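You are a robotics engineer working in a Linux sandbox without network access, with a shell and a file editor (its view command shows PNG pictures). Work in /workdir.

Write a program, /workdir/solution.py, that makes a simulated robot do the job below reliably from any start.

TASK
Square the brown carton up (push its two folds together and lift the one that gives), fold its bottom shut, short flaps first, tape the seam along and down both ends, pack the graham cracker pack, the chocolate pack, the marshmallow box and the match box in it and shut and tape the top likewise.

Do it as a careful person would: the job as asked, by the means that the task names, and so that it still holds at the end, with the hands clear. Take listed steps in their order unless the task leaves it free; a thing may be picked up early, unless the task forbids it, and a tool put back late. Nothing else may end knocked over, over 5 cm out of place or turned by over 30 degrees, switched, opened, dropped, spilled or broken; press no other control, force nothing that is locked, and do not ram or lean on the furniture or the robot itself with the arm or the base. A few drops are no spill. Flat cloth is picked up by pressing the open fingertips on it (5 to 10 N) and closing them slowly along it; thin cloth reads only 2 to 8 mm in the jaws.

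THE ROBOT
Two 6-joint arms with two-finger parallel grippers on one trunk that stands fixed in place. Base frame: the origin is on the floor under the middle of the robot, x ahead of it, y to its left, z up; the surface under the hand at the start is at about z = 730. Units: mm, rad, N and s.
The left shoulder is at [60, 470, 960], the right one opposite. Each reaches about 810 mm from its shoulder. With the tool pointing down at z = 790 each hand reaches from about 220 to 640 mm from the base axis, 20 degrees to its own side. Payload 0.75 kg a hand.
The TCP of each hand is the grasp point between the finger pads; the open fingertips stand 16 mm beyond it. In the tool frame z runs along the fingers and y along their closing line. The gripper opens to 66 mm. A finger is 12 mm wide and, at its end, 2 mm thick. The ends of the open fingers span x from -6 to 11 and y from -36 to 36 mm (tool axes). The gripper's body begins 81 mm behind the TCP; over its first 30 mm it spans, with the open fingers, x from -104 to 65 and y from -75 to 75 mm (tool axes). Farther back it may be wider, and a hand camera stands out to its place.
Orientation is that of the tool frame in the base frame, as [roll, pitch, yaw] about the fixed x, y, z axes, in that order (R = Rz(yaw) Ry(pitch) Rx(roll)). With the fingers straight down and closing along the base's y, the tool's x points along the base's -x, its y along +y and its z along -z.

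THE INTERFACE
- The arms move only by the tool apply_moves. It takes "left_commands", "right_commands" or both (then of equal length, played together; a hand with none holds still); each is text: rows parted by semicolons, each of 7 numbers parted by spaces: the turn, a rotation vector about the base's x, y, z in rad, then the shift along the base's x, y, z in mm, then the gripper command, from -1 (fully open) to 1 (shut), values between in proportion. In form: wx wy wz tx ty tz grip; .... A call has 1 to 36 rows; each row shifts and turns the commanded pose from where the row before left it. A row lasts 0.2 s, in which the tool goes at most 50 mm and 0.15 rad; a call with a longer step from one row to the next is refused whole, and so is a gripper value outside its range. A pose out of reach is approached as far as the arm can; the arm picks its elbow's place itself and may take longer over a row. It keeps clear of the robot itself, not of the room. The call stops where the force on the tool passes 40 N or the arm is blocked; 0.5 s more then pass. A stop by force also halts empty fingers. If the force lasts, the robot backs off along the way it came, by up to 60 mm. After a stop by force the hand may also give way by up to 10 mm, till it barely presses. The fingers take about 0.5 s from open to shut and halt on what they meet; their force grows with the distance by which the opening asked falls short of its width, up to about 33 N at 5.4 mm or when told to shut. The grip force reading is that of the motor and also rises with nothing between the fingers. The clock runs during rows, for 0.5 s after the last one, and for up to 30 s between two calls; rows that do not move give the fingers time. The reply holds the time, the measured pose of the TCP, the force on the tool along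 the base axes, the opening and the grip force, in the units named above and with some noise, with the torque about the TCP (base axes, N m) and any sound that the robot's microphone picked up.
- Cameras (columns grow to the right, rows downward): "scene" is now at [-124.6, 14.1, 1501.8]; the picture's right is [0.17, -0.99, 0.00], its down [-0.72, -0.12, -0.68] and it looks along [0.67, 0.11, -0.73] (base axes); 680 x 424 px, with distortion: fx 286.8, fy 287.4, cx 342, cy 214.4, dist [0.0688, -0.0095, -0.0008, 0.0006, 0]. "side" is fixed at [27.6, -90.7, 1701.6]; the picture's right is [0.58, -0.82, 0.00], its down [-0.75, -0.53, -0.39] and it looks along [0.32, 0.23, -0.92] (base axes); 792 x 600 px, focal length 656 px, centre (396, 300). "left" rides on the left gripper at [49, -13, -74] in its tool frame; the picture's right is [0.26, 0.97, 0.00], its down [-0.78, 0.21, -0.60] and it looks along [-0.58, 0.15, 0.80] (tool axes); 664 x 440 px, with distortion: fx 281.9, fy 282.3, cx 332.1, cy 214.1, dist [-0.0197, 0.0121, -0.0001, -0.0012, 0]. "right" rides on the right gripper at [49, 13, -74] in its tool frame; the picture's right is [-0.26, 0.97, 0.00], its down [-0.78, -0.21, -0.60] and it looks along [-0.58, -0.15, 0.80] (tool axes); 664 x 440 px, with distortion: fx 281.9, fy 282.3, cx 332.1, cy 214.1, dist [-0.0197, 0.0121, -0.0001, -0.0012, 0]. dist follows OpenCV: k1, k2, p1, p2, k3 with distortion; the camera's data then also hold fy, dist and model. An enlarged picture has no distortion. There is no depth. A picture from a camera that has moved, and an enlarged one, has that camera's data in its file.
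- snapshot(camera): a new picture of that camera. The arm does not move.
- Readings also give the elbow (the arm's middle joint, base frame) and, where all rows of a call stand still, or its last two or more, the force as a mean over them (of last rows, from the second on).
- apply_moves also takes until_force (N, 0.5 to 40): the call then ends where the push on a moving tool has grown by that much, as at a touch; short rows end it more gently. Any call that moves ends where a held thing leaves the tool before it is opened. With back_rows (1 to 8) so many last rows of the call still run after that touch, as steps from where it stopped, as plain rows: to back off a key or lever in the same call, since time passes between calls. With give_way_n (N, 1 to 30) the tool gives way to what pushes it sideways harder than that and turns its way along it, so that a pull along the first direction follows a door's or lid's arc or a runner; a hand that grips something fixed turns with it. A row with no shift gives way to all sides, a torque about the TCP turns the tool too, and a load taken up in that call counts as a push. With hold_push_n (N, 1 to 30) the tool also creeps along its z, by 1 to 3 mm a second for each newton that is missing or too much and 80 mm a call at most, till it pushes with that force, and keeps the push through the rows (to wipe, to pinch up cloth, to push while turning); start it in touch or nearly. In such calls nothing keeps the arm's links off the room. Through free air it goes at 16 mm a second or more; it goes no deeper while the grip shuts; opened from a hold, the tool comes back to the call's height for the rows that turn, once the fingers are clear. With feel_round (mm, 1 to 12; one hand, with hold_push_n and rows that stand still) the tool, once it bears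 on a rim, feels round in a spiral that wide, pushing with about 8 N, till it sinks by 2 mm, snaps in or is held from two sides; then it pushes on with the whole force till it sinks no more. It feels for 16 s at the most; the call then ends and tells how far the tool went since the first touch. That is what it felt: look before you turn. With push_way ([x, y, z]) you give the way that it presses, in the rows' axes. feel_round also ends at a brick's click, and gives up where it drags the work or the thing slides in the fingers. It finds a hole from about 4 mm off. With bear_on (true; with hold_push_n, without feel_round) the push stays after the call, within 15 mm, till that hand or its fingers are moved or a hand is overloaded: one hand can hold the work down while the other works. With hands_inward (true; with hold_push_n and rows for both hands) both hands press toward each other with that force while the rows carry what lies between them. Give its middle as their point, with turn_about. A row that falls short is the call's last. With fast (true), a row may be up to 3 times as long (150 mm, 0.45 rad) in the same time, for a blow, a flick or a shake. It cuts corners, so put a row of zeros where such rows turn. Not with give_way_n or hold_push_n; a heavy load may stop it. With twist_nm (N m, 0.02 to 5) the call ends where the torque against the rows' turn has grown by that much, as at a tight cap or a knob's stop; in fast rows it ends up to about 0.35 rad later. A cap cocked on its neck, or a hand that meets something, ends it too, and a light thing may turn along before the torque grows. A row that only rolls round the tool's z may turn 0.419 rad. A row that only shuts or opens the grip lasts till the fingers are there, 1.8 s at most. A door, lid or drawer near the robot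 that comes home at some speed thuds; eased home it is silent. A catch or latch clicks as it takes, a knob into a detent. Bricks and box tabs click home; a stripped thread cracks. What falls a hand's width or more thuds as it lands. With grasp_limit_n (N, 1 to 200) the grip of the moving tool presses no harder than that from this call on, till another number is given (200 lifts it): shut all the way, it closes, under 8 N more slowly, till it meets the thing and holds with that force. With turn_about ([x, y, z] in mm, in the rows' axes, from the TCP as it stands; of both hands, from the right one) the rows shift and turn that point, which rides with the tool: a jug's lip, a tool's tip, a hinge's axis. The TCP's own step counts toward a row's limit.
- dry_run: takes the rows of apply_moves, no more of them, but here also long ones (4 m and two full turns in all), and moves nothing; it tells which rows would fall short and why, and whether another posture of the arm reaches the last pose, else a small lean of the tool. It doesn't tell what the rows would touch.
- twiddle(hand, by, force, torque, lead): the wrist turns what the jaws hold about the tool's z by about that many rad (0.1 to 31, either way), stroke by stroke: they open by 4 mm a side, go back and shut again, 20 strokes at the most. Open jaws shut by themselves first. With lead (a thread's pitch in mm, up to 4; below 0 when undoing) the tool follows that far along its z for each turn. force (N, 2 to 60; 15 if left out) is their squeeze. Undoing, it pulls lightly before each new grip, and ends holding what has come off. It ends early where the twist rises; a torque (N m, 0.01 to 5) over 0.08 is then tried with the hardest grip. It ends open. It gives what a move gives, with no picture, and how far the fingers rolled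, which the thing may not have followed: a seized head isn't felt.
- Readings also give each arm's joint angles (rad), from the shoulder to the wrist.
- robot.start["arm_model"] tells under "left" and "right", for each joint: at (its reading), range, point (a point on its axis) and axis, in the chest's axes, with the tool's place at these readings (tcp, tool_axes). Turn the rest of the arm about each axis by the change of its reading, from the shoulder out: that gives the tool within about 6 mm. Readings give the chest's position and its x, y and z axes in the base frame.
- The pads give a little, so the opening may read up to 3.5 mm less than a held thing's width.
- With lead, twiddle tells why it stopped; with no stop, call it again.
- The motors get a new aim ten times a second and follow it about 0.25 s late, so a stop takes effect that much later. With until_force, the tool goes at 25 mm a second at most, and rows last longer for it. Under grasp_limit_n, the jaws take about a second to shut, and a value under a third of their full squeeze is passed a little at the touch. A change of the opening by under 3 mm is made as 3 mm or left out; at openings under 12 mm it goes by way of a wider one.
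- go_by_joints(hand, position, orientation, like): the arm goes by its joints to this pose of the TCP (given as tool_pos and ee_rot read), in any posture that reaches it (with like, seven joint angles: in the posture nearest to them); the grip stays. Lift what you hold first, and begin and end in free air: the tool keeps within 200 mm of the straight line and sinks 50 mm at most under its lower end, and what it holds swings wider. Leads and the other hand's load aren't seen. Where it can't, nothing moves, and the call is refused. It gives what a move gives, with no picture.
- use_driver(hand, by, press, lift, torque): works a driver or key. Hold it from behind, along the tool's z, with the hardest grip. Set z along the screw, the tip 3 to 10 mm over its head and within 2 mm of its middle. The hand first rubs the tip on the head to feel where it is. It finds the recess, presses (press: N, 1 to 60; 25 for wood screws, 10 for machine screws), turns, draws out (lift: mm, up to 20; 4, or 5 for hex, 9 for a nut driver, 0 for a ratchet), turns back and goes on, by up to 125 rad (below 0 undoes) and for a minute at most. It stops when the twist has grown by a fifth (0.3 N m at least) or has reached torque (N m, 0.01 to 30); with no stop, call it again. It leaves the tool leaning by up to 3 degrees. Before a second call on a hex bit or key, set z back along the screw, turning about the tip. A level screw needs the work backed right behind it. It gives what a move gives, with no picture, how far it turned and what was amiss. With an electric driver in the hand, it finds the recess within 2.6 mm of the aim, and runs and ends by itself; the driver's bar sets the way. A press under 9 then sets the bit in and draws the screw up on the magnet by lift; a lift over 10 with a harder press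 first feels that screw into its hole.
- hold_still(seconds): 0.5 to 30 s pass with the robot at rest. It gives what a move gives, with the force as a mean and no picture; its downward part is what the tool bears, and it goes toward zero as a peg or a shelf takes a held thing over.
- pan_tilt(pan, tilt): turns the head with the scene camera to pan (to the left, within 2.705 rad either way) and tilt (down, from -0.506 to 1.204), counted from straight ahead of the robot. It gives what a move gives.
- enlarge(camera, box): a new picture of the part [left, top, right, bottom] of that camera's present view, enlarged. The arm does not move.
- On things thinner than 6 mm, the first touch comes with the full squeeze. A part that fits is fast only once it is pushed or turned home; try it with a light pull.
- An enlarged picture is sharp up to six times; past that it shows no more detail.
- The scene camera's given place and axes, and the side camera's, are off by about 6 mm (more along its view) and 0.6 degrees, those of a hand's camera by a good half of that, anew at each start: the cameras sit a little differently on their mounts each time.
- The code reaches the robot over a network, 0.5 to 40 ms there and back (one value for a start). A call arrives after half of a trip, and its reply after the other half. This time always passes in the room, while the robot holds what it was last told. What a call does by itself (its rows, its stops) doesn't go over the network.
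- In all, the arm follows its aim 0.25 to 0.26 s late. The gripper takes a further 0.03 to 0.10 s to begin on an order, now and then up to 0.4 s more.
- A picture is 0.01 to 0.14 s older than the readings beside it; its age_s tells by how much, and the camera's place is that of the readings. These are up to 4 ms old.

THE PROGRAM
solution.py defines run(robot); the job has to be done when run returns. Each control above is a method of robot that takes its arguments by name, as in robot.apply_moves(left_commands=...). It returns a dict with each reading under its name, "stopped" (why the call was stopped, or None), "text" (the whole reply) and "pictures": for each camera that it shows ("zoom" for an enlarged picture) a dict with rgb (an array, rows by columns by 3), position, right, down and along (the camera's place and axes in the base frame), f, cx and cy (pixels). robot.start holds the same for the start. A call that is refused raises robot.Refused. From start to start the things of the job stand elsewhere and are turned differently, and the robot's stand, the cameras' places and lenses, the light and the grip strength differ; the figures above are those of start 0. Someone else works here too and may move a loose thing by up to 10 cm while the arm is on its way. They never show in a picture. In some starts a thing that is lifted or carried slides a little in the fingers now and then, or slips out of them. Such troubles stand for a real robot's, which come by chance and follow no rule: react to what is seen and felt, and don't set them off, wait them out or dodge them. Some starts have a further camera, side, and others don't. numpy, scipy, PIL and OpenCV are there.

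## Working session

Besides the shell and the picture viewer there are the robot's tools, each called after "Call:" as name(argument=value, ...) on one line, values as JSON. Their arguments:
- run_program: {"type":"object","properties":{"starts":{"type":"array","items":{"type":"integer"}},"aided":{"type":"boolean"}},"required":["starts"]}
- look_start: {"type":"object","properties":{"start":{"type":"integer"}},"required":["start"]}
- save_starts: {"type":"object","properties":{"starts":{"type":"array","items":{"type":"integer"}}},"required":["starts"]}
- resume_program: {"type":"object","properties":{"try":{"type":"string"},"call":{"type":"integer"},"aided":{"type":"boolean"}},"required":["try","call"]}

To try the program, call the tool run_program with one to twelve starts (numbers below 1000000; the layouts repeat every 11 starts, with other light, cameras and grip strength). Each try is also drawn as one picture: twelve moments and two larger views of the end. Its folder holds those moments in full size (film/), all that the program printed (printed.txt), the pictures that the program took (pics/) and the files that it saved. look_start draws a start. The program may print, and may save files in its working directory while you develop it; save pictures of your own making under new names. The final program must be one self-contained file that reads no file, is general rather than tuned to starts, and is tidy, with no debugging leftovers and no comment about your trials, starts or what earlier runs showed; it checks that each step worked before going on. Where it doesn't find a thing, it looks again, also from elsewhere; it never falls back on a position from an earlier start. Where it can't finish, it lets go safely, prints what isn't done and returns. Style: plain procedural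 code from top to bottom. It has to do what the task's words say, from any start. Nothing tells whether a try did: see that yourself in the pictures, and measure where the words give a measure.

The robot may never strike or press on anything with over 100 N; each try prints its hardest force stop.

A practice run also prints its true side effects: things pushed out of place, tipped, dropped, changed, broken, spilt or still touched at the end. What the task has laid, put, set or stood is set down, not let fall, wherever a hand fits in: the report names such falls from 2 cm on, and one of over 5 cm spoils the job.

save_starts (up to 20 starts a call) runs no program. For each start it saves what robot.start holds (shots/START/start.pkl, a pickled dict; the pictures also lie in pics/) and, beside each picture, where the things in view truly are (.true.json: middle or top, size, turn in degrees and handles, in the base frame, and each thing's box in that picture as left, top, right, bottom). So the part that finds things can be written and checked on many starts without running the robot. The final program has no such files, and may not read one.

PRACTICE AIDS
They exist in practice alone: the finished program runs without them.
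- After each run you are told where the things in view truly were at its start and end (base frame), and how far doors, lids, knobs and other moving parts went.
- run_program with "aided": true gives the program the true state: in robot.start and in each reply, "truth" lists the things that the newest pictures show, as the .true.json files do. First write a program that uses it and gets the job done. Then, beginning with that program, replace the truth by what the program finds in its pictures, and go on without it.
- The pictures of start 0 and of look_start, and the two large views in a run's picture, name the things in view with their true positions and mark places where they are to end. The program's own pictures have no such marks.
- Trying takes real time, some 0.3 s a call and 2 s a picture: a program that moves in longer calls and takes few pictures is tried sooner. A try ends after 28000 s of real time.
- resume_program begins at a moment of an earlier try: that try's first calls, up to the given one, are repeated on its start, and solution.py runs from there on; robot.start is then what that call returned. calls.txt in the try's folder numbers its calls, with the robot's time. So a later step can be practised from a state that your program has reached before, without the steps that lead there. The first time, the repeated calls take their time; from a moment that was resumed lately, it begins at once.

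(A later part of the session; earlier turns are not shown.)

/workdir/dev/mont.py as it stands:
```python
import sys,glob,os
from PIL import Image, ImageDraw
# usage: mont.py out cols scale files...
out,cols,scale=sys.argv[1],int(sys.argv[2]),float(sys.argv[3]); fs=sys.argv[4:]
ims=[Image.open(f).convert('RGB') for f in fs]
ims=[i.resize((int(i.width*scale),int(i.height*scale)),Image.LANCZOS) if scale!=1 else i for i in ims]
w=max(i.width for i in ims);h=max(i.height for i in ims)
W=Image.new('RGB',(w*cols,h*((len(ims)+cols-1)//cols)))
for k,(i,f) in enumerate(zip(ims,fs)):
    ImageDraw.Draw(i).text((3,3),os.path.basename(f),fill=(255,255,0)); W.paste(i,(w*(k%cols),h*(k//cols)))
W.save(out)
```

```bash
cd /workdir; cat src/5things.py src/6square.py
```

```text
# ---------------------------------------------------------------- the gun and the packs on the table

PACKS = {'chocolate pack': ('purple', vec(125, 50, 26)), 'match box': ('yellow', vec(85, 48, 26)),
         'graham cracker pack': ('green', vec(125, 55, 40)), 'marshmallow box': ('pink', vec(105, 56, 42))}
PACK_SQUEEZE, FULL_SQUEEZE = 8, 200
HUB, ROLLER = vec(34.5, 7.5, 29), vec(141.5, -50.5, 29)
RING = [vec(np.cos(a), np.sin(a), 0) for a in np.linspace(0, 2 * np.pi, 20, endpoint=False)]
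HANDLE = [[x, -18 + y * b, 29 + z * c] for x in (-152, -27) for b, c in ((11, 11), (5, 17)) for y in (-1, 1) for z in (-1, 1)]
# A model lists the colour, the colours it may border on and the convex parts of each of a thing's pieces.
GUN = [('roll', ('table', 'paper'), [[HUB + 54.5 * r + z * Z for r in RING for z in (-24, 24)]]),
       ('red', ('roll',), [[HUB + 37 * r + z * Z for r in RING for z in (23, 24)]]),
       ('red', ('table', 'card'), [HANDLE])]
GUN_DOCK = vec(470, -455, 55)
# A grip is the fingertips' place and the tool's orientation in the thing's own frame.
SHOVE_GRIP = vec(-60, -18, 13), DOWN
WORK_GRIP = vec(-60, -18, 15), turn(Y, -45) @ DOWN @ turn(Z, 180)


def locate(model, view, guess):
    """The pose of a thing that lies near a guess; None if it is not there."""
    rims = [(view, k, *rim(view, colour, beyond)) for k, (colour, beyond, _) in enumerate(model)]
    pose, doubt, count = fit_outlines(rims, lambda pose: [placed(parts, pose) for *_, parts in model], guess, (20, 20, 10))
    parts = placed(model[-1][2], pose)
    there = share(view, parts, model[-1][0]) > 0.3 and share(view, parts, 'table') < 0.2 and doubt.max() < 3
    note('   locate', view['camera'], model[-1][0], pose, doubt, count, np.round(100 * vec(share(view, parts, model[-1][0]), share(view, parts, 'table'))))
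    return pose if there and count > 50 else None


def find_gun():
    for centre, width in ((vec(480, -420, TABLE), 650), (vec(450, -250, TABLE), 1100)):
        view = scene_view(centre, width)
        patches = blobs(view, 'red', 45, fill=3)[:4]
        hubs = [middle for middle, long, short, _ in patches if 55 < short and long < 100]
        handles = [middle for middle, long, short, _ in patches if long > 70]
        for hub, handle in ((a, b) for a in hubs for b in handles if 80 < np.linalg.norm(a - b) < 170):
            yaw = np.degrees(np.arctan2(*(hub - handle)[::-1])) - 11
            pose = locate(GUN, view, np.r_[hub - (turn(Z, yaw) @ HUB)[:2], yaw])
            if pose is not None:
                return pose
    raise Trouble('the tape gun is not in sight')


def pack_model(name):
    colour, size = PACKS[name]
    return [(colour, ('table', 'card'), [block(size)])]


def find_pack(name, view):
    colour, size = PACKS[name]
    for middle, _, _, yaw in blobs(view, colour, size[2] / 2)[:2]:
        for more in (0, 30, -30, 90):
            pose = locate(pack_model(name), view, np.r_[middle, yaw + more])
            if pose is not None:
                return pose
    raise Trouble('the %s is not in sight' % name)


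def gripping(pose, grip, height=0.):
    return placed(grip[0], pose) + height * Z, turn(Z, pose[2]) @ grip[1]


def take(hand, model, pose, grip, width, squeeze, like=None):
    """Look closely at a thing, from ever nearer, and shut the fingers on it. Returns its pose."""
    jaws(**{hand: 66})
    for height in (110, 65, 65, 65):
        travel(hand, gripping(pose, grip, height), like)
        settle(hand)
        before, pose = pose, locate(model, hand_view(hand), pose)
        need(pose is not None, 'a thing is not where it was')
        if height < 100 and np.abs(pose - before).max() < 4:
            break
    go(hand, gripping(pose, grip, 36), step=15)
    settle(hand, within=0.7)
    for height in (24, 12, 0):
        need(go(hand, gripping(pose, grip, height), step=6) and lag(hand)[2] > -5, 'the fingers came down on something')
    settle(hand)
    jaws(**{hand: 0}, grasp_limit_n=squeeze)
    rep('   took', hand)
    need(abs(gap(hand) - width) < 5, 'the fingers missed their grip')
    return pose


def let_go(hand, opening=66):
    jaws(**{hand: opening}, grasp_limit_n=FULL_SQUEEZE)
    shift(hand, 80 * Z, step=15)


def shove_gun(goal):
    """Slide the gun over the table to a pose, and note where it came from."""
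    for _ in range(3):
        pose = find_gun()
        if 'gun home' in state and np.all(np.abs(pose - goal) < (20, 20, 8)):
            return
        pose = take('right', GUN, pose, SHOVE_GRIP, 22, FULL_SQUEEZE)
        note('   gun', pose, tr('tape gun'))
        state.setdefault('gun home', pose)
        go('right', [gripping(pose + (goal - pose) * part, SHOVE_GRIP, 1) for part in np.linspace(0, 1, 7)[1:]], step=12)
        settle('right', within=2)
        let_go('right')
        park('right')
    raise Trouble('the tape gun does not stay where it is put')


def pack_grips(pose, size, leans=(0,), rolls=(0,)):
    """Grips across a pack's width that the left hand can reach, the most upright first."""
    tilts = sorted(((lean, roll) for lean in leans for roll in rolls), key=lambda tilt: abs(tilt[0]) + 3 * abs(tilt[1]))
    grips = [(vec(0, 0, max(size[2] - 20, 10)), turn(Y, lean) @ turn(X, roll) @ DOWN @ turn(Z, flip))
             for lean, roll in tilts for flip in (0, 180)]
    margins = [shift * 14 * unit(np.r_[pose[:2] - SHOULDER['left'][:2], 0]) for shift in (0, 1)]
    return [grip for grip in grips if all(posture('left', (p + margin, R)) is not None for margin in margins
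                                          for p, R in (gripping(pose, grip), gripping(pose, grip, 110)))]


def packs_view():
    return scene_view(vec(440, 200, TABLE), 850)


def fetch(name):
    """Move a pack that lies in the carton's way, or too far off for an upright grip, to a free place."""
    size = PACKS[name][1]
    for _ in range(3):
        view = packs_view()
        pose = find_pack(name, view)
        corners = placed(block(size), pose)
        note('  ', name, pose, tr(name))
        if pack_grips(pose, size) and not np.any((corners[:, 0] < 530) & (corners[:, 1] < 125)):
            return pose
        spots = [vec(x, y, pose[2] + (yaw - pose[2] + 90) % 180 - 90) for x in range(300, 560, 20) for y in range(170, 440, 20) for yaw in (0, 90)]
        spots = [spot for spot in spots if placed(block(size), spot)[:, 1].min() > 140 and pack_grips(spot, size)]
        spots = [spot for spot in spots if share(view, placed([block(size * vec(1, 1, 0) + vec(24, 36, 1))], spot), 'table') > 0.95]
        ways = ((grip, spot) for grip in pack_grips(pose, size, range(-30, 31, 10), (0, -6, 6, -11, 11))
                for spot in sorted(spots, key=lambda spot: np.linalg.norm(spot - pose))
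                if plan({'left': [gripping(pose, grip, 70), gripping(spot, grip, 70), gripping(spot, grip)]}, 30,
                        {'left': posture('left', gripping(pose, grip))}))
        grip, spot = next(ways, (None, None))
        need(grip, 'there is no way to move the ' + name)
        pose = take('left', pack_model(name), pose, grip, size[1], PACK_SQUEEZE)
        note('   to', spot, 'grip', grip[1][:, 2])
        need(go('left', [gripping(pose, grip, 70), gripping(spot, grip, 70), gripping(spot, grip, 12)], step=15), 'the %s slipped' % name)
        go('left', gripping(spot, grip, 1), step=5)
        let_go('left')
        park('left')
    raise Trouble('the %s does not stay where it is put' % name)


def make_room():
    shove_gun(GUN_DOCK)
    for name in PACKS:
        fetch(name)


# ---------------------------------------------------------------- squaring the carton up

BENCH = vec(385, 55, -90)


def edgewise(toward, lean):
    """Tool orientation that leans on the fingers' edge, the tips ahead and the camera on top."""
    return frame(leaning(toward, lean), np.cross(toward, Z))


def find_tube(guess):
    """The lying tube's pose and the angle of its short walls, which are near a guess."""
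    view = scene_view(placed(vec(140, 0, 60), guess), 750)
    rims = [(view, 0, *rim(view, 'card', ('table', 'paper')))]
    fits = [fit_outlines(rims, lambda numbers: [placed(lying(numbers[3]), numbers)], guess + vec(0, 0, 0, more), (20, 20, 5, 15))
            for more in (0, -25, 15)]
    numbers, doubt, count = max(fits, key=lambda fit: fit[2])
    note('   tube', numbers, doubt, count, len(rims[0][2]), 'true', true_tube())
    need(count > 0.4 * len(rims[0][2]) and doubt.max() < 4, 'the carton is not where it was')
    return numbers


def drag():
    """Slide the flat carton under two fingertips to where both hands can work on it."""
    for _ in range(4):
        flat = find_flat()[0]
        note('   flat', flat, true_tube())
        if np.all(np.abs(flat - BENCH) < (12, 12, 4)):
            return flat
        for lean in (10, 14, 18, 22):
            tips = [{hand: (placed(vec(along, 0, 10), flat + (BENCH - flat) * part), edgewise(-SIDE[hand] * Y, lean))
                     for hand, along in zip(HANDS, (35, 325))} for part in np.linspace(0, 1, 6)]
            if all(posture(hand, (p - 12 * SIDE[hand] * Y, R)) is not None for pair in tips for hand, (p, R) in pair.items()):
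                break
        jaws(0, 0)
        for hand in HANDS:
            travel(hand, raised(tips[0][hand], 70))
        move(**{hand: raised(tips[0][hand], 8) for hand in HANDS}, step=15)
        need(creep({hand: -Z for hand in HANDS}, 30, give=6), 'the fingers do not find the carton')
        rep('   on it')
        depth = {hand: (aim(hand)[0] - tips[0][hand][0])[2] for hand in HANDS}
        move(**{hand: [raised(pair[hand], depth[hand]) for pair in tips[1:]] for hand in HANDS}, step=10)
        rep('   dragged')
        move(**{hand: raised(tips[-1][hand], 70) for hand in HANDS}, step=10)
        park(*HANDS)
    raise Trouble('the flat carton does not follow the fingers')


def squeeze_open(flat, height):
    """Push the folds together, the right one at a height, and lift that one. Returns the path of its hand if it gave."""
    across = turn(Z, flat[2]) @ X
    stop, fold = placed(-13 * X, flat), placed((LENGTH + WIDTH + 13) * X, flat)
    hook = frame(leaning(-across, 25), -across)
    outer = -33 * hook[:, 1]
    ready = {'left': (stop + 10 * Z, edgewise(across, 18)), 'right': (fold - outer + 10 * Z, hook)}
    jaws(0, 66)
    for hand in HANDS:
        travel(hand, raised(ready[hand], 90))
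    move(**ready, step=20)
    settle(*HANDS)
    need(creep({hand: -Z for hand in HANDS}, 26), 'the fingers do not find the table')
    rep('   table')
    table = tip('right')[2]
    go('right', ((fold - outer) * vec(1, 1, 0) + (table + height) * Z, hook), step=5)
    settle('right', within=0.5)
    need(creep({'right': -across}, 50, step=2.5), 'the fingers do not find the folds')
    rep('   folds')
    stop, hinge, span = aim('left')[0], tip('right') - WIDTH * across - 5.6 * Z, np.linalg.norm(tip('right') + outer - tip('left'))
    note('   height', tip('right')[2] - table, 'span', span)

    def lifted(angle, push):
        return hinge + (WIDTH - push) * (np.cos(np.radians(angle)) * across + np.sin(np.radians(angle)) * Z), hook

    def backing(push, lean=18):
        return stop + push * across + (lean - 18) * 0.2 * Z, edgewise(across, lean)

    gave = move(left=[backing(8), backing(14), backing(14), backing(11)],
                right=[lifted(3, 11), lifted(7, 18), lifted(14, 18), lifted(24, 14)], step=3)
    rep('   24'); note('   span', np.linalg.norm(tip('right') + outer - tip('left')) - span)
    if gave and np.linalg.norm(tip('right') + outer - tip('left')) < span - 4:
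        return lifted, backing
    move(left=backing(-6), right=lifted(1, -8), step=8)
    return None


def square():
    """Open the flat carton, and bend it past square for long enough that it rests square."""
    for height in (10, 8.5, 11.5, 7, 10):
        flat = drag()
        paths = squeeze_open(flat, height)
        if paths:
            break
        move(**{hand: raised(aim(hand), 90) for hand in HANDS})
        park(*HANDS)
    need(paths, 'the folds do not give')
    lifted, backing = paths
    move(left=[backing(6, 26), backing(5, 35)], right=[lifted(32, 12), lifted(45, 11)], step=8)
    go('right', [lifted(angle, push) for angle, push in ((55, 11), (65, 12), (75, 14), (84, 16), (90, 17))], step=8)
    rep('   90')
    go('left', [raised(backing(-6, 35), 8), raised(backing(-30, 30), 70), raised(backing(-170, 18), 220)], step=15)
    go('right', [lifted(angle, push) for angle, push in ((98, 17), (106, 15), (114, 12), (122, 9), (130, 7), (137, 6))], step=8)
    rep('   135')
    state['robot'].hold_still(seconds=10)
    shift('right', 130 * Z, step=25)
    park(*HANDS)
    state['tube'] = find_tube(np.r_[flat, 90])


def stand_up():
    """Pinch the upper bottom flap, and set the tube down on its top flaps."""
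    *pose, angle = state['tube']
    half = WIDTH / 2 * (turn(Y, -angle) @ X)
    middle, pinch = placed(vec(LENGTH / 2, 0, 3) + half, pose), half + vec(0, -95, 2)
    facing, final = pose[2], FLAP_STATION[2] - 180
    goal = placed(0 * Z, FLAP_STATION)
    aside = goal - 45 * Y

    def hanging(place, yaw, pitch, clearance):
        attitude = turn(Z, yaw) @ turn(X, -pitch)
        centre = np.array(place)
        centre[2] = TABLE + 132 * np.sin(np.radians(pitch)) + 82 * np.cos(np.radians(pitch)) + clearance
        return centre + attitude @ pinch, attitude @ frame(Y, -Z)

    inward, R = turn(Z, facing) @ Y, hanging(middle, facing, 25, 0)[1]
    on_flap = middle + turn(Z, facing) @ pinch
    jaws(right=56)
    travel('right', (on_flap - 65 * inward + 100 * Z, R))
    go('right', [(on_flap - 65 * inward + 8 * Z, R), (on_flap, R)], step=15)
    settle('right')
    state['right']['gap'] = 0
    go('right', (on_flap + 45 * inward - 45 * R[:, 2], R), step=6)
    jaws(right=0)
    go('right', hanging(middle, facing, 25, 30), step=12)
    parts = np.linspace(0, 1, 7)[1:]
    tipping = [hanging(middle + (aside - middle) * part ** 0.5, facing + (-135 - facing) * part ** 2, 25 + 65 * part, 32) for part in parts]
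    turning = [hanging(aside + (goal - aside) * part ** 2, -135 + (final + 135) * part, 90, 32 - 8 * part) for part in parts]
    need(go('right', tipping + turning, step=20), 'the carton slipped')
    go('right', hanging(goal, final, 90, 0), step=6)
    rep('   stood', 'right')
    jaws(right=40)
    shift('right', 75 * Z)
    stands(FLAP_STATION, UPENDED)
    park('right')
```

```bash
cd /workdir; cat src/7flaps.py src/9dev.py; cat dev/build.py dev/last.sh
```

```text
# ---------------------------------------------------------------- folding the flaps

# Poses of the standing carton: its middle, and the yaw of its seam.
FLAP_STATION, TAPE_STATION = vec(372, -45, -45), vec(365, -120, -12)
# Height of the upper long flaps' creases above the table; the short flaps' lie a little lower.
UPENDED, UPRIGHT, STEP = 182., 103., 4.


def standing(rim_height, short, left, right):
    """The standing carton, with its upper flaps bent inward by these angles."""
    parts = [block(vec(LENGTH + 2 * BOARD, WIDTH + 2 * BOARD, rim_height - 6))]
    for yaw, angle in ((0, short), (180, short), (-90, left), (90, right)):
        reach, half, crease = (WIDTH / 2, LENGTH / 2 - 2, rim_height - 2) if yaw % 180 else (LENGTH / 2, WIDTH / 2 - 3, rim_height - 6)
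        end = (-reach + FLAP * np.sin(np.radians(angle)), crease + FLAP * np.cos(np.radians(angle)))
        parts.append(np.array(slab((-reach, crease), end, half)) @ turn(Z, yaw).T)
    return parts


def stands(pose, rim_height):
    """Note where the carton stands."""
    state.update(box=np.array(pose), rim=rim_height)
    state['bulk'] = placed(0 * Z, pose), turn(Z, pose[2]) @ X, vec(LENGTH / 2 + 5, WIDTH / 2 + 5, rim_height + FLAP)


def find_box(short=0, left=0, right=0):
    """Look where the carton stands now, with its flaps at about these angles; returns the angles seen."""
    view = scene_view(placed((state['rim'] - 20) * Z, state['box']), 660)
    rims = [(view, 0, *rim(view, 'card', ('table', 'paper')))]
    fits = [fit_outlines(rims, lambda numbers: [placed(standing(state['rim'], *numbers[3:]), numbers)],
                         np.r_[state['box'], short, left, right], (20, 20, 8, 5, 6, 6), gates=(gate, 25, 10, 5, 2.5)) for gate in (30, 110)]
    numbers, doubt, count = max(fits, key=lambda fit: fit[2])
    note('   box', numbers, doubt, count, len(rims[0][2]), 'true', true_box())
    need(count > 0.3 * len(rims[0][2]) and doubt[:3].max() < 3, 'the carton is not where it was')
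    stands(numbers[:3], state['rim'])
    return numbers[3:]


def on_box(x, y, z):
    """A point given along the seam, to its left and above the rim."""
    return placed(vec(x, y, state['rim'] + z), state['box'])


def box_axes():
    return turn(Z, state['box'][2]) @ X, turn(Z, state['box'][2]) @ Y


def pushing(toward, lean):
    """Tool orientation that leans on the fingers' edge, the tips ahead and the camera below."""
    return edgewise(unit(toward), lean) @ turn(Z, 180)


def on_flap(crease, inward, angle, radius, off, R):
    """The pose of shut fingers that touch the outer face of a flap, bent inward by an angle."""
    along = np.sin(np.radians(angle)) * inward + np.cos(np.radians(angle)) * Z
    outer = np.sin(np.radians(angle)) * Z - np.cos(np.radians(angle)) * inward
    return crease + radius * along + (2 + off + 5.5 * abs(R[:, 0] @ outer) + 2 * abs(R[:, 1] @ outer)) * outer, R


def fold_short():
    """Bend both short flaps far into the carton, for long enough that they rest level."""
    seam, _ = box_axes()

    def at(angle, radius=55, lean=48, off=0):
        return {hand: on_flap(on_box(-113 * SIDE[hand], 0, -STEP), SIDE[hand] * seam, angle, radius, off, pushing(SIDE[hand] * seam, lean))
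                for hand in HANDS}

    jaws(0, 0)
    for hand in HANDS:
        travel(hand, at(0, off=30)[hand])
    move(**at(0, off=20), step=15)
    settle(*HANDS)
    move(**together([at(angle) for angle in (0, 15, 30, 45)] + [at(60, 45, 32)]
                    + [at(angle, 42, 32 if angle < 140 else 25) for angle in range(75, 166, 15)]), step=8)
    rep('   bent'); dlook(on_box(0, 0, 0), 500, 'bent')
    state['robot'].hold_still(seconds=12)
    move(**together([at(angle, 42, 32) for angle in range(140, 50, -20)]), step=10)
    move(**{hand: raised(aim(hand), 90) for hand in HANDS})
    park(*HANDS)


def slide_box(goal):
    """Take the carton by its right long flap to another pose."""
    start, lift = state['box'], 25 if state['rim'] == UPENDED else 3

    def at(part, height):
        pose = start + (goal - start) * part
        return placed(vec(0, -WIDTH / 2 - BOARD / 2, state['rim'] + 45 + height), pose), turn(Z, pose[2]) @ DOWN

    jaws(right=56)
    travel('right', at(0, 70))
    go('right', at(0, 0), step=15)
    settle('right')
    jaws(right=0)
    need(go('right', [at(part, lift) for part in np.linspace(0, 1, 4)], step=12), 'the carton slipped')
    go('right', at(1, 0), step=6)
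    settle('right', within=2)
    jaws(right=40)
    shift('right', 80 * Z)
    stands(goal, state['rim'])
    park('right')


def holding_down(along, height, aside=0, lean=50, skew=40):
    """The pose of the open left hand across the seam, at a height above the shut flaps."""
    return on_box(along, aside, 6.5 + height), pushing(turn(Z, -skew) @ box_axes()[0], lean)


def fold_long():
    """Fold both long flaps, and leave the left hand holding them down."""
    seam, side = box_axes()
    attitude = {'left': pushing(0.3 * seam - side, 48), 'right': pushing(side - 0.2 * seam, 48)}

    def at(angle, off=-6):
        return {hand: on_flap(on_box(15, 81.5 * SIDE[hand], 0), -SIDE[hand] * side, angle, 62, off, attitude[hand]) for hand in HANDS}

    jaws(0, 0)
    for hand in HANDS:
        travel(hand, at(0, 32)[hand])
    move(**at(0, 22), step=15)
    settle(*HANDS)
    move(**together([at(angle) for angle in (0, 15, 30)]), step=8)
    rep('   30')
    need(all(np.linalg.norm(lag(hand)) < 16 for hand in HANDS), 'the long flaps jam')
    move(**together([at(angle) for angle in (45, 60, 75, 90)]), step=8)
    rep('   90'); dlook(on_box(0, 0, 0), 500, 'shut')
    state['robot'].hold_still(seconds=10)
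    go('left', [at(angle, 0)['left'] for angle in (80, 60, 40)], step=15)
    state['left']['gap'] = 66
    go('left', holding_down(-45, 75, 25))
    go('left', [holding_down(-45, height, aside) for height, aside in ((45, 14), (22, 6), (0, 0), (-20, 0))], step=8)
    p, R = aim('right')
    go('right', [(p + 25 * Z, R), (p + 70 * Z - 70 * side, R)], step=15)
    state['bulk'][2][2] = state['rim'] + 5
    park('right')
    rep('   held', 'left'); dlook(on_box(0, 0, 0), 500, 'held')


def fold_flaps():
    find_box()
    fold_short()
    find_box(87)
    slide_box(TAPE_STATION)
    find_box(87)
    fold_long()


# ---- dev only
import builtins, pickle, time, base64, traceback, zlib
np.set_printoptions(precision=1, suppress=True, linewidth=220)
TRUTH={}; CALLS=[0]; HEARD=[]
def note(*a):
    with open('log.txt','a') as f: builtins.print(*[round(float(x),1) if isinstance(x,(float,np.floating)) else x for x in a],file=f)
class Counting:
    def __init__(s,r): s.r=r; s.start=r.start; s.Refused=r.Refused
    def __getattr__(s,n):
        def f(**k):
            CALLS[0]+=1; r=getattr(s.r,n)(**k)
            if r.get('pictures'):
                state['now']={t['name']:t for t in r.get('truth',[])}; TRUTH.update(state['now'])
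                rd={k:v for k,v in state['reading'].items() if k not in('pictures','text','truth')}
                with open('views.pkl','ab') as f: pickle.dump((CALLS[0],k.get('camera'),rd,state['now'],dict(joint_offset),dict(mount_error),state.get('held')),f)
            for l in r.get('text','').split('\n'):
                if l.startswith('heard'): HEARD.append(l[7:40])
            return r
        return f
def rep(tag='',*hands):
    note(tag,*[f"{h[0]} tip{tip(h)} err{tip(h)-aim(h)[0]} F{np.round(force(h))} gap{gap(h):.0f}" for h in hands or HANDS],*HEARD); HEARD.clear()
def qs(*hands): note('  q',*[np.round(joints(h),2).tolist() for h in hands or HANDS])
def brief(tag=''):
    o=[]
    for n,t in state.get('now',{}).items():
        n=n.replace('brown carton','')
        if n=='': o.append(f"C{[int(v) for v in t['centre']]} yaw{t['yaw']:g} tilt{t['tilt']:g}")
        elif 'now' in t and (abs(t['now'])>2 or 'wall' in n) and 'back wall' not in n and not ('right wall' in n and 'brown carton left wall' in state['now']): o.append(f"{''.join(w[0] for w in n.split())}={t['now']:.0f}")
    note('   T',tag,' '.join(o),*HEARD); HEARD.clear()
def tr(name):
    t=next((t for n,t in TRUTH.items() if name in n and ('centre' in t or 'top' in t)),None); return t and (t.get('centre',t.get('top')),t.get('yaw'),t.get('tilt'))
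def true_tube():
    t=TRUTH.get('brown carton'); w=state.get('now',{}).get('brown carton left wall') or state.get('now',{}).get('brown carton right wall')
    return t and np.r_[placed(-115*X,(*t['centre'][:2],t['yaw']))[:2],t['yaw'],w['now'] if w else -1,t['tilt']]
def true_box():
    t=state.get('now',{}).get('brown carton inside'); f=[(''.join(w[0] for w in n.split()[2:]),round(x['now'])) for n,x in state.get('now',{}).items() if 'now' in x and (abs(x['now'])>2 and 'flap' in n or n.endswith('left wall') or n.endswith('right wall'))]
    return t and f"{t['top'][:2]} {(t['yaw']+90)%180-90:.0f} "+' '.join(f'{a}={b}' for a,b in sorted(f))
def dlook(P=(400,-60,830),w=700,tag=''):
    v=scene_view(vec(*P),w); brief(tag); return v
def checkpoint(name):
    d={k:v for k,v in state.items() if k not in('robot','reading','scene','now')}
    if 'scene' in state: d['scene']=dict(state['scene'],hsv=None,rgb=np.zeros(state['scene']['rgb'].shape[:2],bool))
    pickle.dump((CALLS[0],d,joint_offset,mount_error,TRUTH),open(f'cp_{name}.pkl','wb'))
def run(robot):
    robot=Counting(robot); TRUTH.update({t['name']:t for t in robot.start.get('truth',[])})
    if RESUME:
        CALLS[0],d,jo,me,T=pickle.loads(zlib.decompress(base64.b64decode(RESUME))); state.update(d,robot=robot,reading=robot.start); joint_offset.update(jo); mount_error.update(me); TRUTH.update(T)
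    else: begin(robot)
    try:
        for name in STEPS:
            t=time.time(); note('==',name,'call',CALLS[0],'t',state['reading']['t']); eval(name if '(' in name else name+'()'); checkpoint(name.split('(')[0]+''.join(c for c in name.partition('(')[2] if c.isalnum()))
        note('== end call',CALLS[0],'t',state['reading']['t'])
    except Exception as e:
        note('FAILED',repr(e),' < '.join(f'{f.name}:{f.lineno}' for f in traceback.extract_tb(e.__traceback__)[:0:-1]))
        try: dlook(w=900,tag='failed')
        except Exception: pass
    if BYE: robot.pan_tilt(pan=2.6,tilt=-0.4)
#!/usr/bin/env python3
# build.py [-r RUN CHECKPOINT] [-x extra.py] [-k] step step ...
import sys,glob,pickle,base64,zlib,py_compile,os
os.chdir('/workdir'); a=sys.argv[1:]; res='None'; extra=''; bye=True
while a and a[0][0]=='-':
    if a[0]=='-r':
        run=glob.glob(f'runs/{a[1]}*')[0]; b=open(f'{run}/cp_{a[2]}.pkl','rb').read(); res=repr(base64.b64encode(zlib.compress(b)).decode()); print('resume',run[5:],'call',pickle.loads(b)[0]); a=a[3:]
    elif a[0]=='-x': extra+=open(a[1]).read(); a=a[2:]
    elif a[0]=='-k': bye=False; a=a[1:]
if len(a)==1 and ':' in a[0]:
    allsteps=open('dev/steps.txt').read().split(); i,j=a[0].split(':'); a=allsteps[allsteps.index(i) if i else 0:allsteps.index(j)+1 if j else None]
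open('solution.py','w').write(''.join(open(f).read() for f in sorted(glob.glob('src/*.py')))+extra+f'\nSTEPS={a!r}\nBYE={bye}\nRESUME={res}\n')
py_compile.compile('solution.py',doraise=True)
#!/bin/bash
# usage: last.sh cols scale pattern ; env W N M R A(=first picture number)
cd /workdir; R=${R:-$(ls -d runs/* | sort | tail -1)}; echo $R
cat $R/log.txt 2>/dev/null | cut -c1-${W:-170} | tail -${N:-200}
F=$(ls $R/pics/*.png 2>/dev/null | grep -v /000_ | awk -F/ -v a=${A:-0} '{split($NF,x,"_"); if (x[1]+0>=a) print}' | grep -E "${3:-zoom}" | tail -${M:-24}); [ -n "$F" ] && python3 dev/mont.py pics/m.png ${1:-3} ${2:-0.7} $F; true
```

```bash
cd /workdir; for f in dev/gn2.py dev/tp.py dev/e32.py dev/e33.py dev/flip.py dev/mock.py dev/stubs.py; do echo "#### $f"; cat $f; done; cat dev/steps.txt
```

```text
#### dev/gn2.py
from scipy.optimize import least_squares
ROLLER=vec(141.5,-50.5,0)
def gatt(yaw,pitch,roll=90): return turn(Z,yaw)@turn(Y,pitch)@turn(X,roll)
def set_grip(x0,lean,flip=False,z0=-24):
    Rt=turn(Y,lean)@DOWN@(np.diag([-1,-1,1]) if flip else np.eye(3))   # tool in gun axes
    state['inhand']=state['nominal']=(Rt.T@(ROLLER-vec(x0,-18,z0)),Rt.T)
def gp(ro,G):
    r,T=state['inhand']; R=G@T.T; return ro-R@r,R
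def gun_read():
    p,R=tip_pose('right'); r,T=state['inhand']; return p+R@r,R@T
def gun_true():
    G0=gun_read()[1]
    t=truth('red tape gun')
    if MOCK() or not t: return gun_read()
    c=vec(*t['centre']); d=vec(*t['handles'][0])-c
    def res(v):
        G=Rotation.from_rotvec(v).as_matrix()@G0
        return np.r_[G@vec(-94,-18,0)-d,1.0*(np.degrees(np.arccos(G[2,2]))-t['tilt']),np.hypot(*G[:2,0])*(np.degrees(wrap(np.arctan2(G[1,0],G[0,0])-np.radians(t['yaw'])))),v*2]
    G=Rotation.from_rotvec(least_squares(res,np.zeros(3)).x).as_matrix()@G0
    return c+G@ROLLER,G
def calibrate(use=True):
    find_true('red tape gun'); p,R=tip_pose('right'); ro,G=gun_true(); r0,T0=state['nominal']
    if use: state['inhand']=(R.T@(ro-p),R.T@G)
    log('inhand (gun axes) roller off',T0.T@(R.T@(ro-p)-r0),'turn',np.degrees(rotvec(T0.T@R.T@G)))
def on_nose(xy,G):
    c=abs(G[2,2]); return gp(vec(*xy[:2],TABLE+29*c+12*np.sqrt(1-c*c)),G)
def take_gun(c,yaw):
    Rg=turn(Z,yaw); ro=c+Rg@ROLLER; P,R=gp(ro,Rg)
    state['right']['gap']=50; swing(right=(P-130*R[:,2],R))
    go('right',(P-50*R[:,2],R)); go('right',(P,R),step=10); settle('right')
    jaws(right=0); rep('right'); calibrate(False)
    go('right',[on_nose(ro+t*vec(-20,40,0),gatt(yaw-(yaw+10)*t,40*t,90*t)) for t in np.linspace(0.1,1,10)],step=15); rep('right'); qs('right'); calibrate(False)
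    return ro+vec(-20,40,0)
#### dev/tp.py
heard=[]
def text():
    for l in state['reading'].get('text','').split('\n'):
        if l.startswith('heard'): heard.append(l[7:])
def brief0(t=''): pass
def tape_setup(B,skew,h):
    global brief; brief=brief0
    s=turn(Z,-skew)@X; w=np.cross(Z,s); W=B+117*s+h*Z
    def L(tag='',cam=None,always=True):
        dlook((400,-100,900),260,'side') if cam=='side' else dlook((380,-100,880),200,'scene') if cam else dsnap('scene')
        ro,G=gun_true(); r=ro-W; t=truth('brown carton inside')
        if always or heard: log(tag,'roller %.0f %.0f %.0f'%(r@s,r@w,r[2]),'pitch %.0f'%np.degrees(np.arctan2(-G[2,0],G[:,0]@s)),'tq %.2f'%(state['reading']['right_ft_torque']@w),'F',np.round(force('right')),'gap',gap('right'),heard,t and (t['top'][:2],t['yaw']))
        heard.clear()
    P=lambda out,dz,pitch,side=0: gp(W+out*s+dz*Z+side*w,gatt(-skew,pitch))
    return s,w,W,L,P
def lift_gun2(c,yaw,grip=(-60,-45,True,-14)):
    set_grip(*grip); Rg=turn(Z,yaw); ro=c+Rg@ROLLER; P,R=gp(ro,Rg)
    state['right']['gap']=64; travel('right',(P+100*Z,R),like=vec(0,0,0,-1.8,-.8,-2.5)); go('right',(P+35*Z,R)); go('right',(P,R),step=10); settle('right'); jaws(right=0); calibrate(False)
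    go('right',[on_nose(ro,gatt(yaw-(yaw+5)*t,55*t,90*t)) for t in np.linspace(0,1,11)[1:]],step=15); calibrate(False)
    return ro
#### dev/e32.py
def run(robot):
    begin(robot); B=vec(362,-122.5,730); s,w,W,L,P=tape_setup(B,12,184)
    if MOCK(): swing(left=hold_pose(B,s,182,-45,0),right=(vec(400,-300,1050),DOWN))
    shift('left',-27*Z,6); state['bulk']=(B,s,vec(120,86,190))
    ro=lift_gun2(vec(480,-451,759),60)
    go('right',gp(vec(520,-350,800),gatt(-8,60)),step=15); qs('right'); a=state['right']['q']; b=posture('right',P(25,0,80,-170))
    for q in np.linspace(a,b,6):
        p,R=forward('right',q); r,T=state['inhand']; log('  roller',p+TIP*R[:,2]+R@r,(R@T)[:,0])
    swing(right=P(25,0,80,-170)); qs('right')
    go('right',[P(25,25,85,-80),P(25,25,85)],step=20); settle('right',within=2); calibrate()
    go('right',[P(25,25,85),P(22,-58,85)],step=8); settle('right',within=2); L('free')
    for o in (5,-5,-15,-25): go('right',P(o,-58,85),step=4); L('press%d'%o)
    for z in (-50,-42,-34,-26,-18,-10,-2): go('right',P(-25,z,85),step=4); L('up')
    go('right',[P(20,-8,85),P(20,22,85),P(-8,22,80)],step=8); settle('right',within=2); calibrate(); L('above',1)
    go('right',P(-8,22,80),step=8); settle('right',within=2); go('right',P(-8,2,80),step=4); L('down')
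    go('right',P(-70,2,80),step=4); L('top')
    shift('left',60*Z); go('left',(vec(400,250,1050),aim('left')[1])); L('left off')
    go('right',[P(-228,2,65)],step=5); L('top2')
    go('right',[P(-228,25,65),P(-262,25,45),P(-262,0,25)],step=8); settle('right',within=2); calibrate()
    H=lambda up: hold_pose(B,s,182,30,up,lean=55,skew=80)
    swing(left=H(70)); go('left',H(5)); go('left',H(-26),step=6); go('right',P(-258,-4,22),step=4); settle('right',within=2); L('free')
    for o in (-240,-232,-224): go('right',P(o,-4,22),step=4); L('pressed')
    for z in (-12,-20,-28,-36,-44,-52,-60): go('right',P(-224,z,22),step=4); L('down')
    go('right',[P(-262,-55,25),P(-262,0,35)],step=6); L('off');  go('right',[P(-262,60,45),P(-262,60,60,-120)],step=12); L('away',1)
#### dev/e33.py
def run(robot):
    global brief
    b0=brief; begin(robot); B=vec(361,-120.5,730); s,w,W,L,P=tape_setup(B,12,184); brief=b0; set_grip(-60,-45,True,-14)
    if MOCK(): swing(left=hold_pose(B,s,182,30,0,lean=55,skew=80),right=P(-262,60,60,-120))
    shift('left',70*Z); state['bulk']=(B,s,vec(120,86,190)); go('right',P(-120,60,70,-120)); settle('right',within=2); calibrate()
    ro,G=gun_true(); log('gun',ro,G); state['gunpose']=(ro,G); peek2('left',ro-G@vec(70,-30,0),G[:,2],260,330,'sideon'); ro,G=gun_true(); pickle.dump((ro,G),open('gun.pkl','wb'))
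    travel('left',(vec(330,250,1000),DOWN))
    go('right',P(25,0,80,-170)); set_grip(-60,-45,True,-14); yaw=55; ro=vec(480,-450,759)+turn(Z,yaw)@ROLLER
    swing(right=gp(vec(520,-350,800),gatt(-8,60)),like=vec(0,0,0,-2,-.8,.8))
    go('right',[on_nose(ro,gatt(yaw-(yaw+5)*t,55*t,90*t)) for t in np.linspace(1,0,11)],step=15); rep('right'); jaws(right=64); shift('right',110*Z); dlook(ro,260,tag='gun down')
    flip_box(B,s)
#### dev/flip.py
def clamp(centre,s,swung,half,rise=0):
    """Both hands' shut fingers with their flat backs on the long walls of the carton."""
    w=np.cross(Z,s); back=turn(w,swung)@Z; a=np.radians(24)
    return {h:(centre-half*u+(h=='left')*rise*Z,frame(u*np.sin(a)-back*np.cos(a),-w)) for h,u in zip(HANDS,(-w,w))}
def carry(P0,s0,a0,P1,s1,a1,top,want=13):
    L=lambda tag: (rep('left',tag),rep('right'),dlook((380,-50,880),260,tag=tag))
    squeeze=lambda s: (tip('left')-aim('left')[0]-tip('right')+aim('right')[0])@np.cross(Z,s)
    state['left']['gap']=state['right']['gap']=0
    for h,(p,R) in clamp(P0,s0,a0,125).items(): travel(h,(p,R))
    move(**clamp(P0,s0,a0,100),step=15); settle(*HANDS)
    for half in np.arange(94,66,-2.):
        move(**clamp(P0,s0,a0,half),step=4)
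        if squeeze(s0)>want: break
    def at(t):
        p=P0+(P1-P0)*t; p[2]=TABLE+top
        return clamp(p,unit(s0+(s1-s0)*t),a0+(a1-a0)*t,half,3)
    L('clamped'); move(**at(0),step=10)
    for t in (1/3,2/3,1):
        move(**many([at(t-1/6),at(t)]),step=20); L('%.1f half %.1f'%(t,half))
        half+=np.clip(squeeze(unit(s0+(s1-s0)*t))-want,-6,6)/2
    move(**clamp(P1+20*Z,s1,a1,half,3),step=10); move(**clamp(P1-3*Z,s1,a1,half),step=4); L('down')
    move(**clamp(P1,s1,a1,125),step=8); L('free')
def flip_box(B,s):
    F=vec(385,0,TABLE)
    carry(B+130*Z,s,0,F+130*Z,X,0,145); state['bulk']=(F,X,vec(120,86,190))
    carry(F+126*Z,X,35,F+118.5*Z,X,-55,182); state['bulk']=(F+30*X,X,vec(95,86,240))
    carry(F+168*Z,X,35,F-30*X+58*Z,X,-55,190)
    move(**clamp(F+130*Z,X,-45,140)); dlook((380,-50,880),260,tag='end')
#### dev/mock.py
import sys,pickle,json,glob,os,numpy as np,traceback
os.makedirs('/tmp/mock',exist_ok=True); os.chdir('/tmp/mock')
def one(st):
    if os.path.exists('log.txt'): os.remove('log.txt')
    G={}; exec(compile(open('/workdir/solution.py').read(),'solution.py','exec'),G)
    start=pickle.load(open(f'/workdir/shots/{st}/start.pkl','rb')); T={}
    for f in glob.glob(f'/workdir/shots/{st}/pics/*.true.json'):
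        for t in json.load(open(f))['things']: T[t['name']]=t
    GUN={2:(470,-415,5),4:(535,-439,-3),5:(438,-366,33),7:(480,-440,5),8:(414,-388,-8),9:(420,-400,10),10:(474,-416,10)}
    if 'red tape gun' not in T: g=GUN[st]; T['red tape gun']=dict(name='red tape gun',centre=[g[0],g[1],759],yaw=g[2],tilt=0)
    start['truth']=list(T.values())
    class Rb:
        class Refused(Exception): pass
        def __init__(s): s.start=start; s.r=dict(start); s.r['stopped']=None; s.r['text']=''; s.n=0
        def put(s,h):
            q=G['state'][h]['q']-G['joint_offset'][h]; p,R=G['forward'](h,q)
            s.r[h+'_tool_pos']=list(p); s.r[h+'_ee_rot']=list(G['Rotation'].from_matrix(R).as_euler('xyz'))
            s.r[h+'_joint angles']=list(np.insert(q*G['JOINT_SIGN'][h],2,0)); s.r[h+'_finger_gap']=G['state'][h]['gap']
        def apply_moves(s,**k):
            s.n+=1
            for h in('left','right'):
                if h+'_commands' in k:
                    A=np.array([[float(x) for x in r.split()] for r in k[h+'_commands'].split(';')])
                    if np.linalg.norm(A[:,3:6],axis=1).max()>50 or np.linalg.norm(A[:,:3],axis=1).max()>.15: print('ROW TOO LONG')
                s.put(h)
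            s.r['t']=round(s.r['t']+.5+.2*len(A),1); return dict(s.r)
        def enlarge(s,camera,box):
            assert box[2]>box[0] and box[3]>box[1] and min(box)>=0,box
            return {'pictures':{'zoom':start['pictures'][camera]},'truth':start['truth']}
        def snapshot(s,camera): return {'pictures':{camera:start['pictures'][camera]},'truth':start['truth']}
        def __getattr__(s,n): return lambda **k: dict(s.r,pictures=None)
    rb=Rb()
    if G['RESUME']:
        _,d,jo,_,_=pickle.loads(G['zlib'].decompress(G['base64'].b64decode(G['RESUME']))); G['state'].update(d); G['joint_offset'].update(jo); rb.put('left'); rb.put('right'); start.update(rb.r)
    G['T']=T; exec(open('/workdir/dev/stubs.py').read(),G)
    G['run'](rb); L=open('log.txt').read()
    print(st,[l for l in L.split('\n') if l.startswith('FAILED')] or 'ok',rb.n,'moves',rb.r['t'],'s')
    if 'v' in sys.argv: print(L)
    print('   tight:',*[f'{k[0]}/{k[1]} r{v[0]:.0f} j{v[1]:.2f} d{v[2]:.0f};' for k,v in G['REACH'].items() if (v[0]>585 or v[1]<.15 or v[2]<15) and k[0]!='survey'])
for a in sys.argv[1:]:
    if a=='all': [one(s) for s in range(11)]
    elif a!='v': one(int(a))
#### dev/stubs.py
def fit_outlines(rims,shapes,guess,spread,gates=None):
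    shapes(np.asarray(guess,float)); return np.asarray(guess,float),np.asarray(spread,float)*.02,200*len(rims)
def calibrate(views,flat): return np.r_[flat,np.zeros(30)],np.zeros(33),200*len(views)
def rim(*a,**k): return np.zeros((100,2)),np.zeros((100,2))
W={n:np.r_[t['centre'][:2],t['yaw']] for n,t in T.items() if 'yaw' in t and 'centre' in t}
W['flat']=np.r_[placed(-115*X,W['brown carton'])[:2],W['brown carton'][2]]; seen={}
def find_flat():
    seen['flat']=seen.get('flat',0)+1
    return (BENCH if seen.get('dragged') else W['flat']),scene_view(vec(400,-60,TABLE),900)
def locate(model,view,guess): return np.asarray(guess,float)
def find_gun(): return seen.get('gun',W['red tape gun'])
def find_pack(name,view): seen['pack']=name; return W[name]
def share(view,parts,*c):
    p=np.asarray(parts)[0]; r=cv2.minAreaRect(p[:,:2].astype(np.float32))
    return float(all(cv2.rotatedRectangleIntersection(r,(tuple(W[n][:2]),tuple(PACKS[n][1][:2]),W[n][2]))[0]==0 for n in PACKS))
def creep(ways,most,give=4.,step=2.):
    if give==6: seen['dragged']=1
    move(**{h:(aim(h)[0]+w*min(most/2,14),aim(h)[1]) for h,w in ways.items()}); return True
_need=need
def need(c,t):
    if not c and not any(k in t for k in ('missed','do not give')): _need(c,t)
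_let=let_go; _take=take
def take(hand,model,pose,grip,*a,**k): seen['grip']=grip; return _take(hand,model,pose,grip,*a,**k)
def let_go(hand,*a,**k):
    p,R=aim(hand); K=R@seen['grip'][1].T; pose=np.r_[(p-K@seen['grip'][0])[:2],np.degrees(np.arctan2(K[1,0],K[0,0]))]
    if hand=='right': seen['gun']=pose
    else: W[seen['pack']]=pose
    _let(hand,*a,**k)
_play=play
def play(planned,**k):
    import inspect
    fn=next(f.function for f in inspect.stack(0)[1:] if f.function not in('move','go','shift','travel','swing','creep','park','let_go','<lambda>'))
    for h,qs_ in planned.items():
        for q in qs_:
            p,R=forward(h,q); d=np.linalg.norm(p-WRIST*R[:,2]-SHOULDER[h]); m=min((q-JOINT_LOW).min(),(JOINT_HIGH-q).min()); hull=p+HAND_HULL@R.T
            deck=np.maximum(hull[:,0]-DECK_FRONT,hull[:,2]-DECK_TOP).min()
            o=REACH.setdefault((fn,h[0]),[0,9,999]); o[:]=max(o[0],d),min(o[1],m),min(o[2],deck)
    return _play(planned,**k)
REACH={}cat: dev/steps.txt: No such file or directory
```

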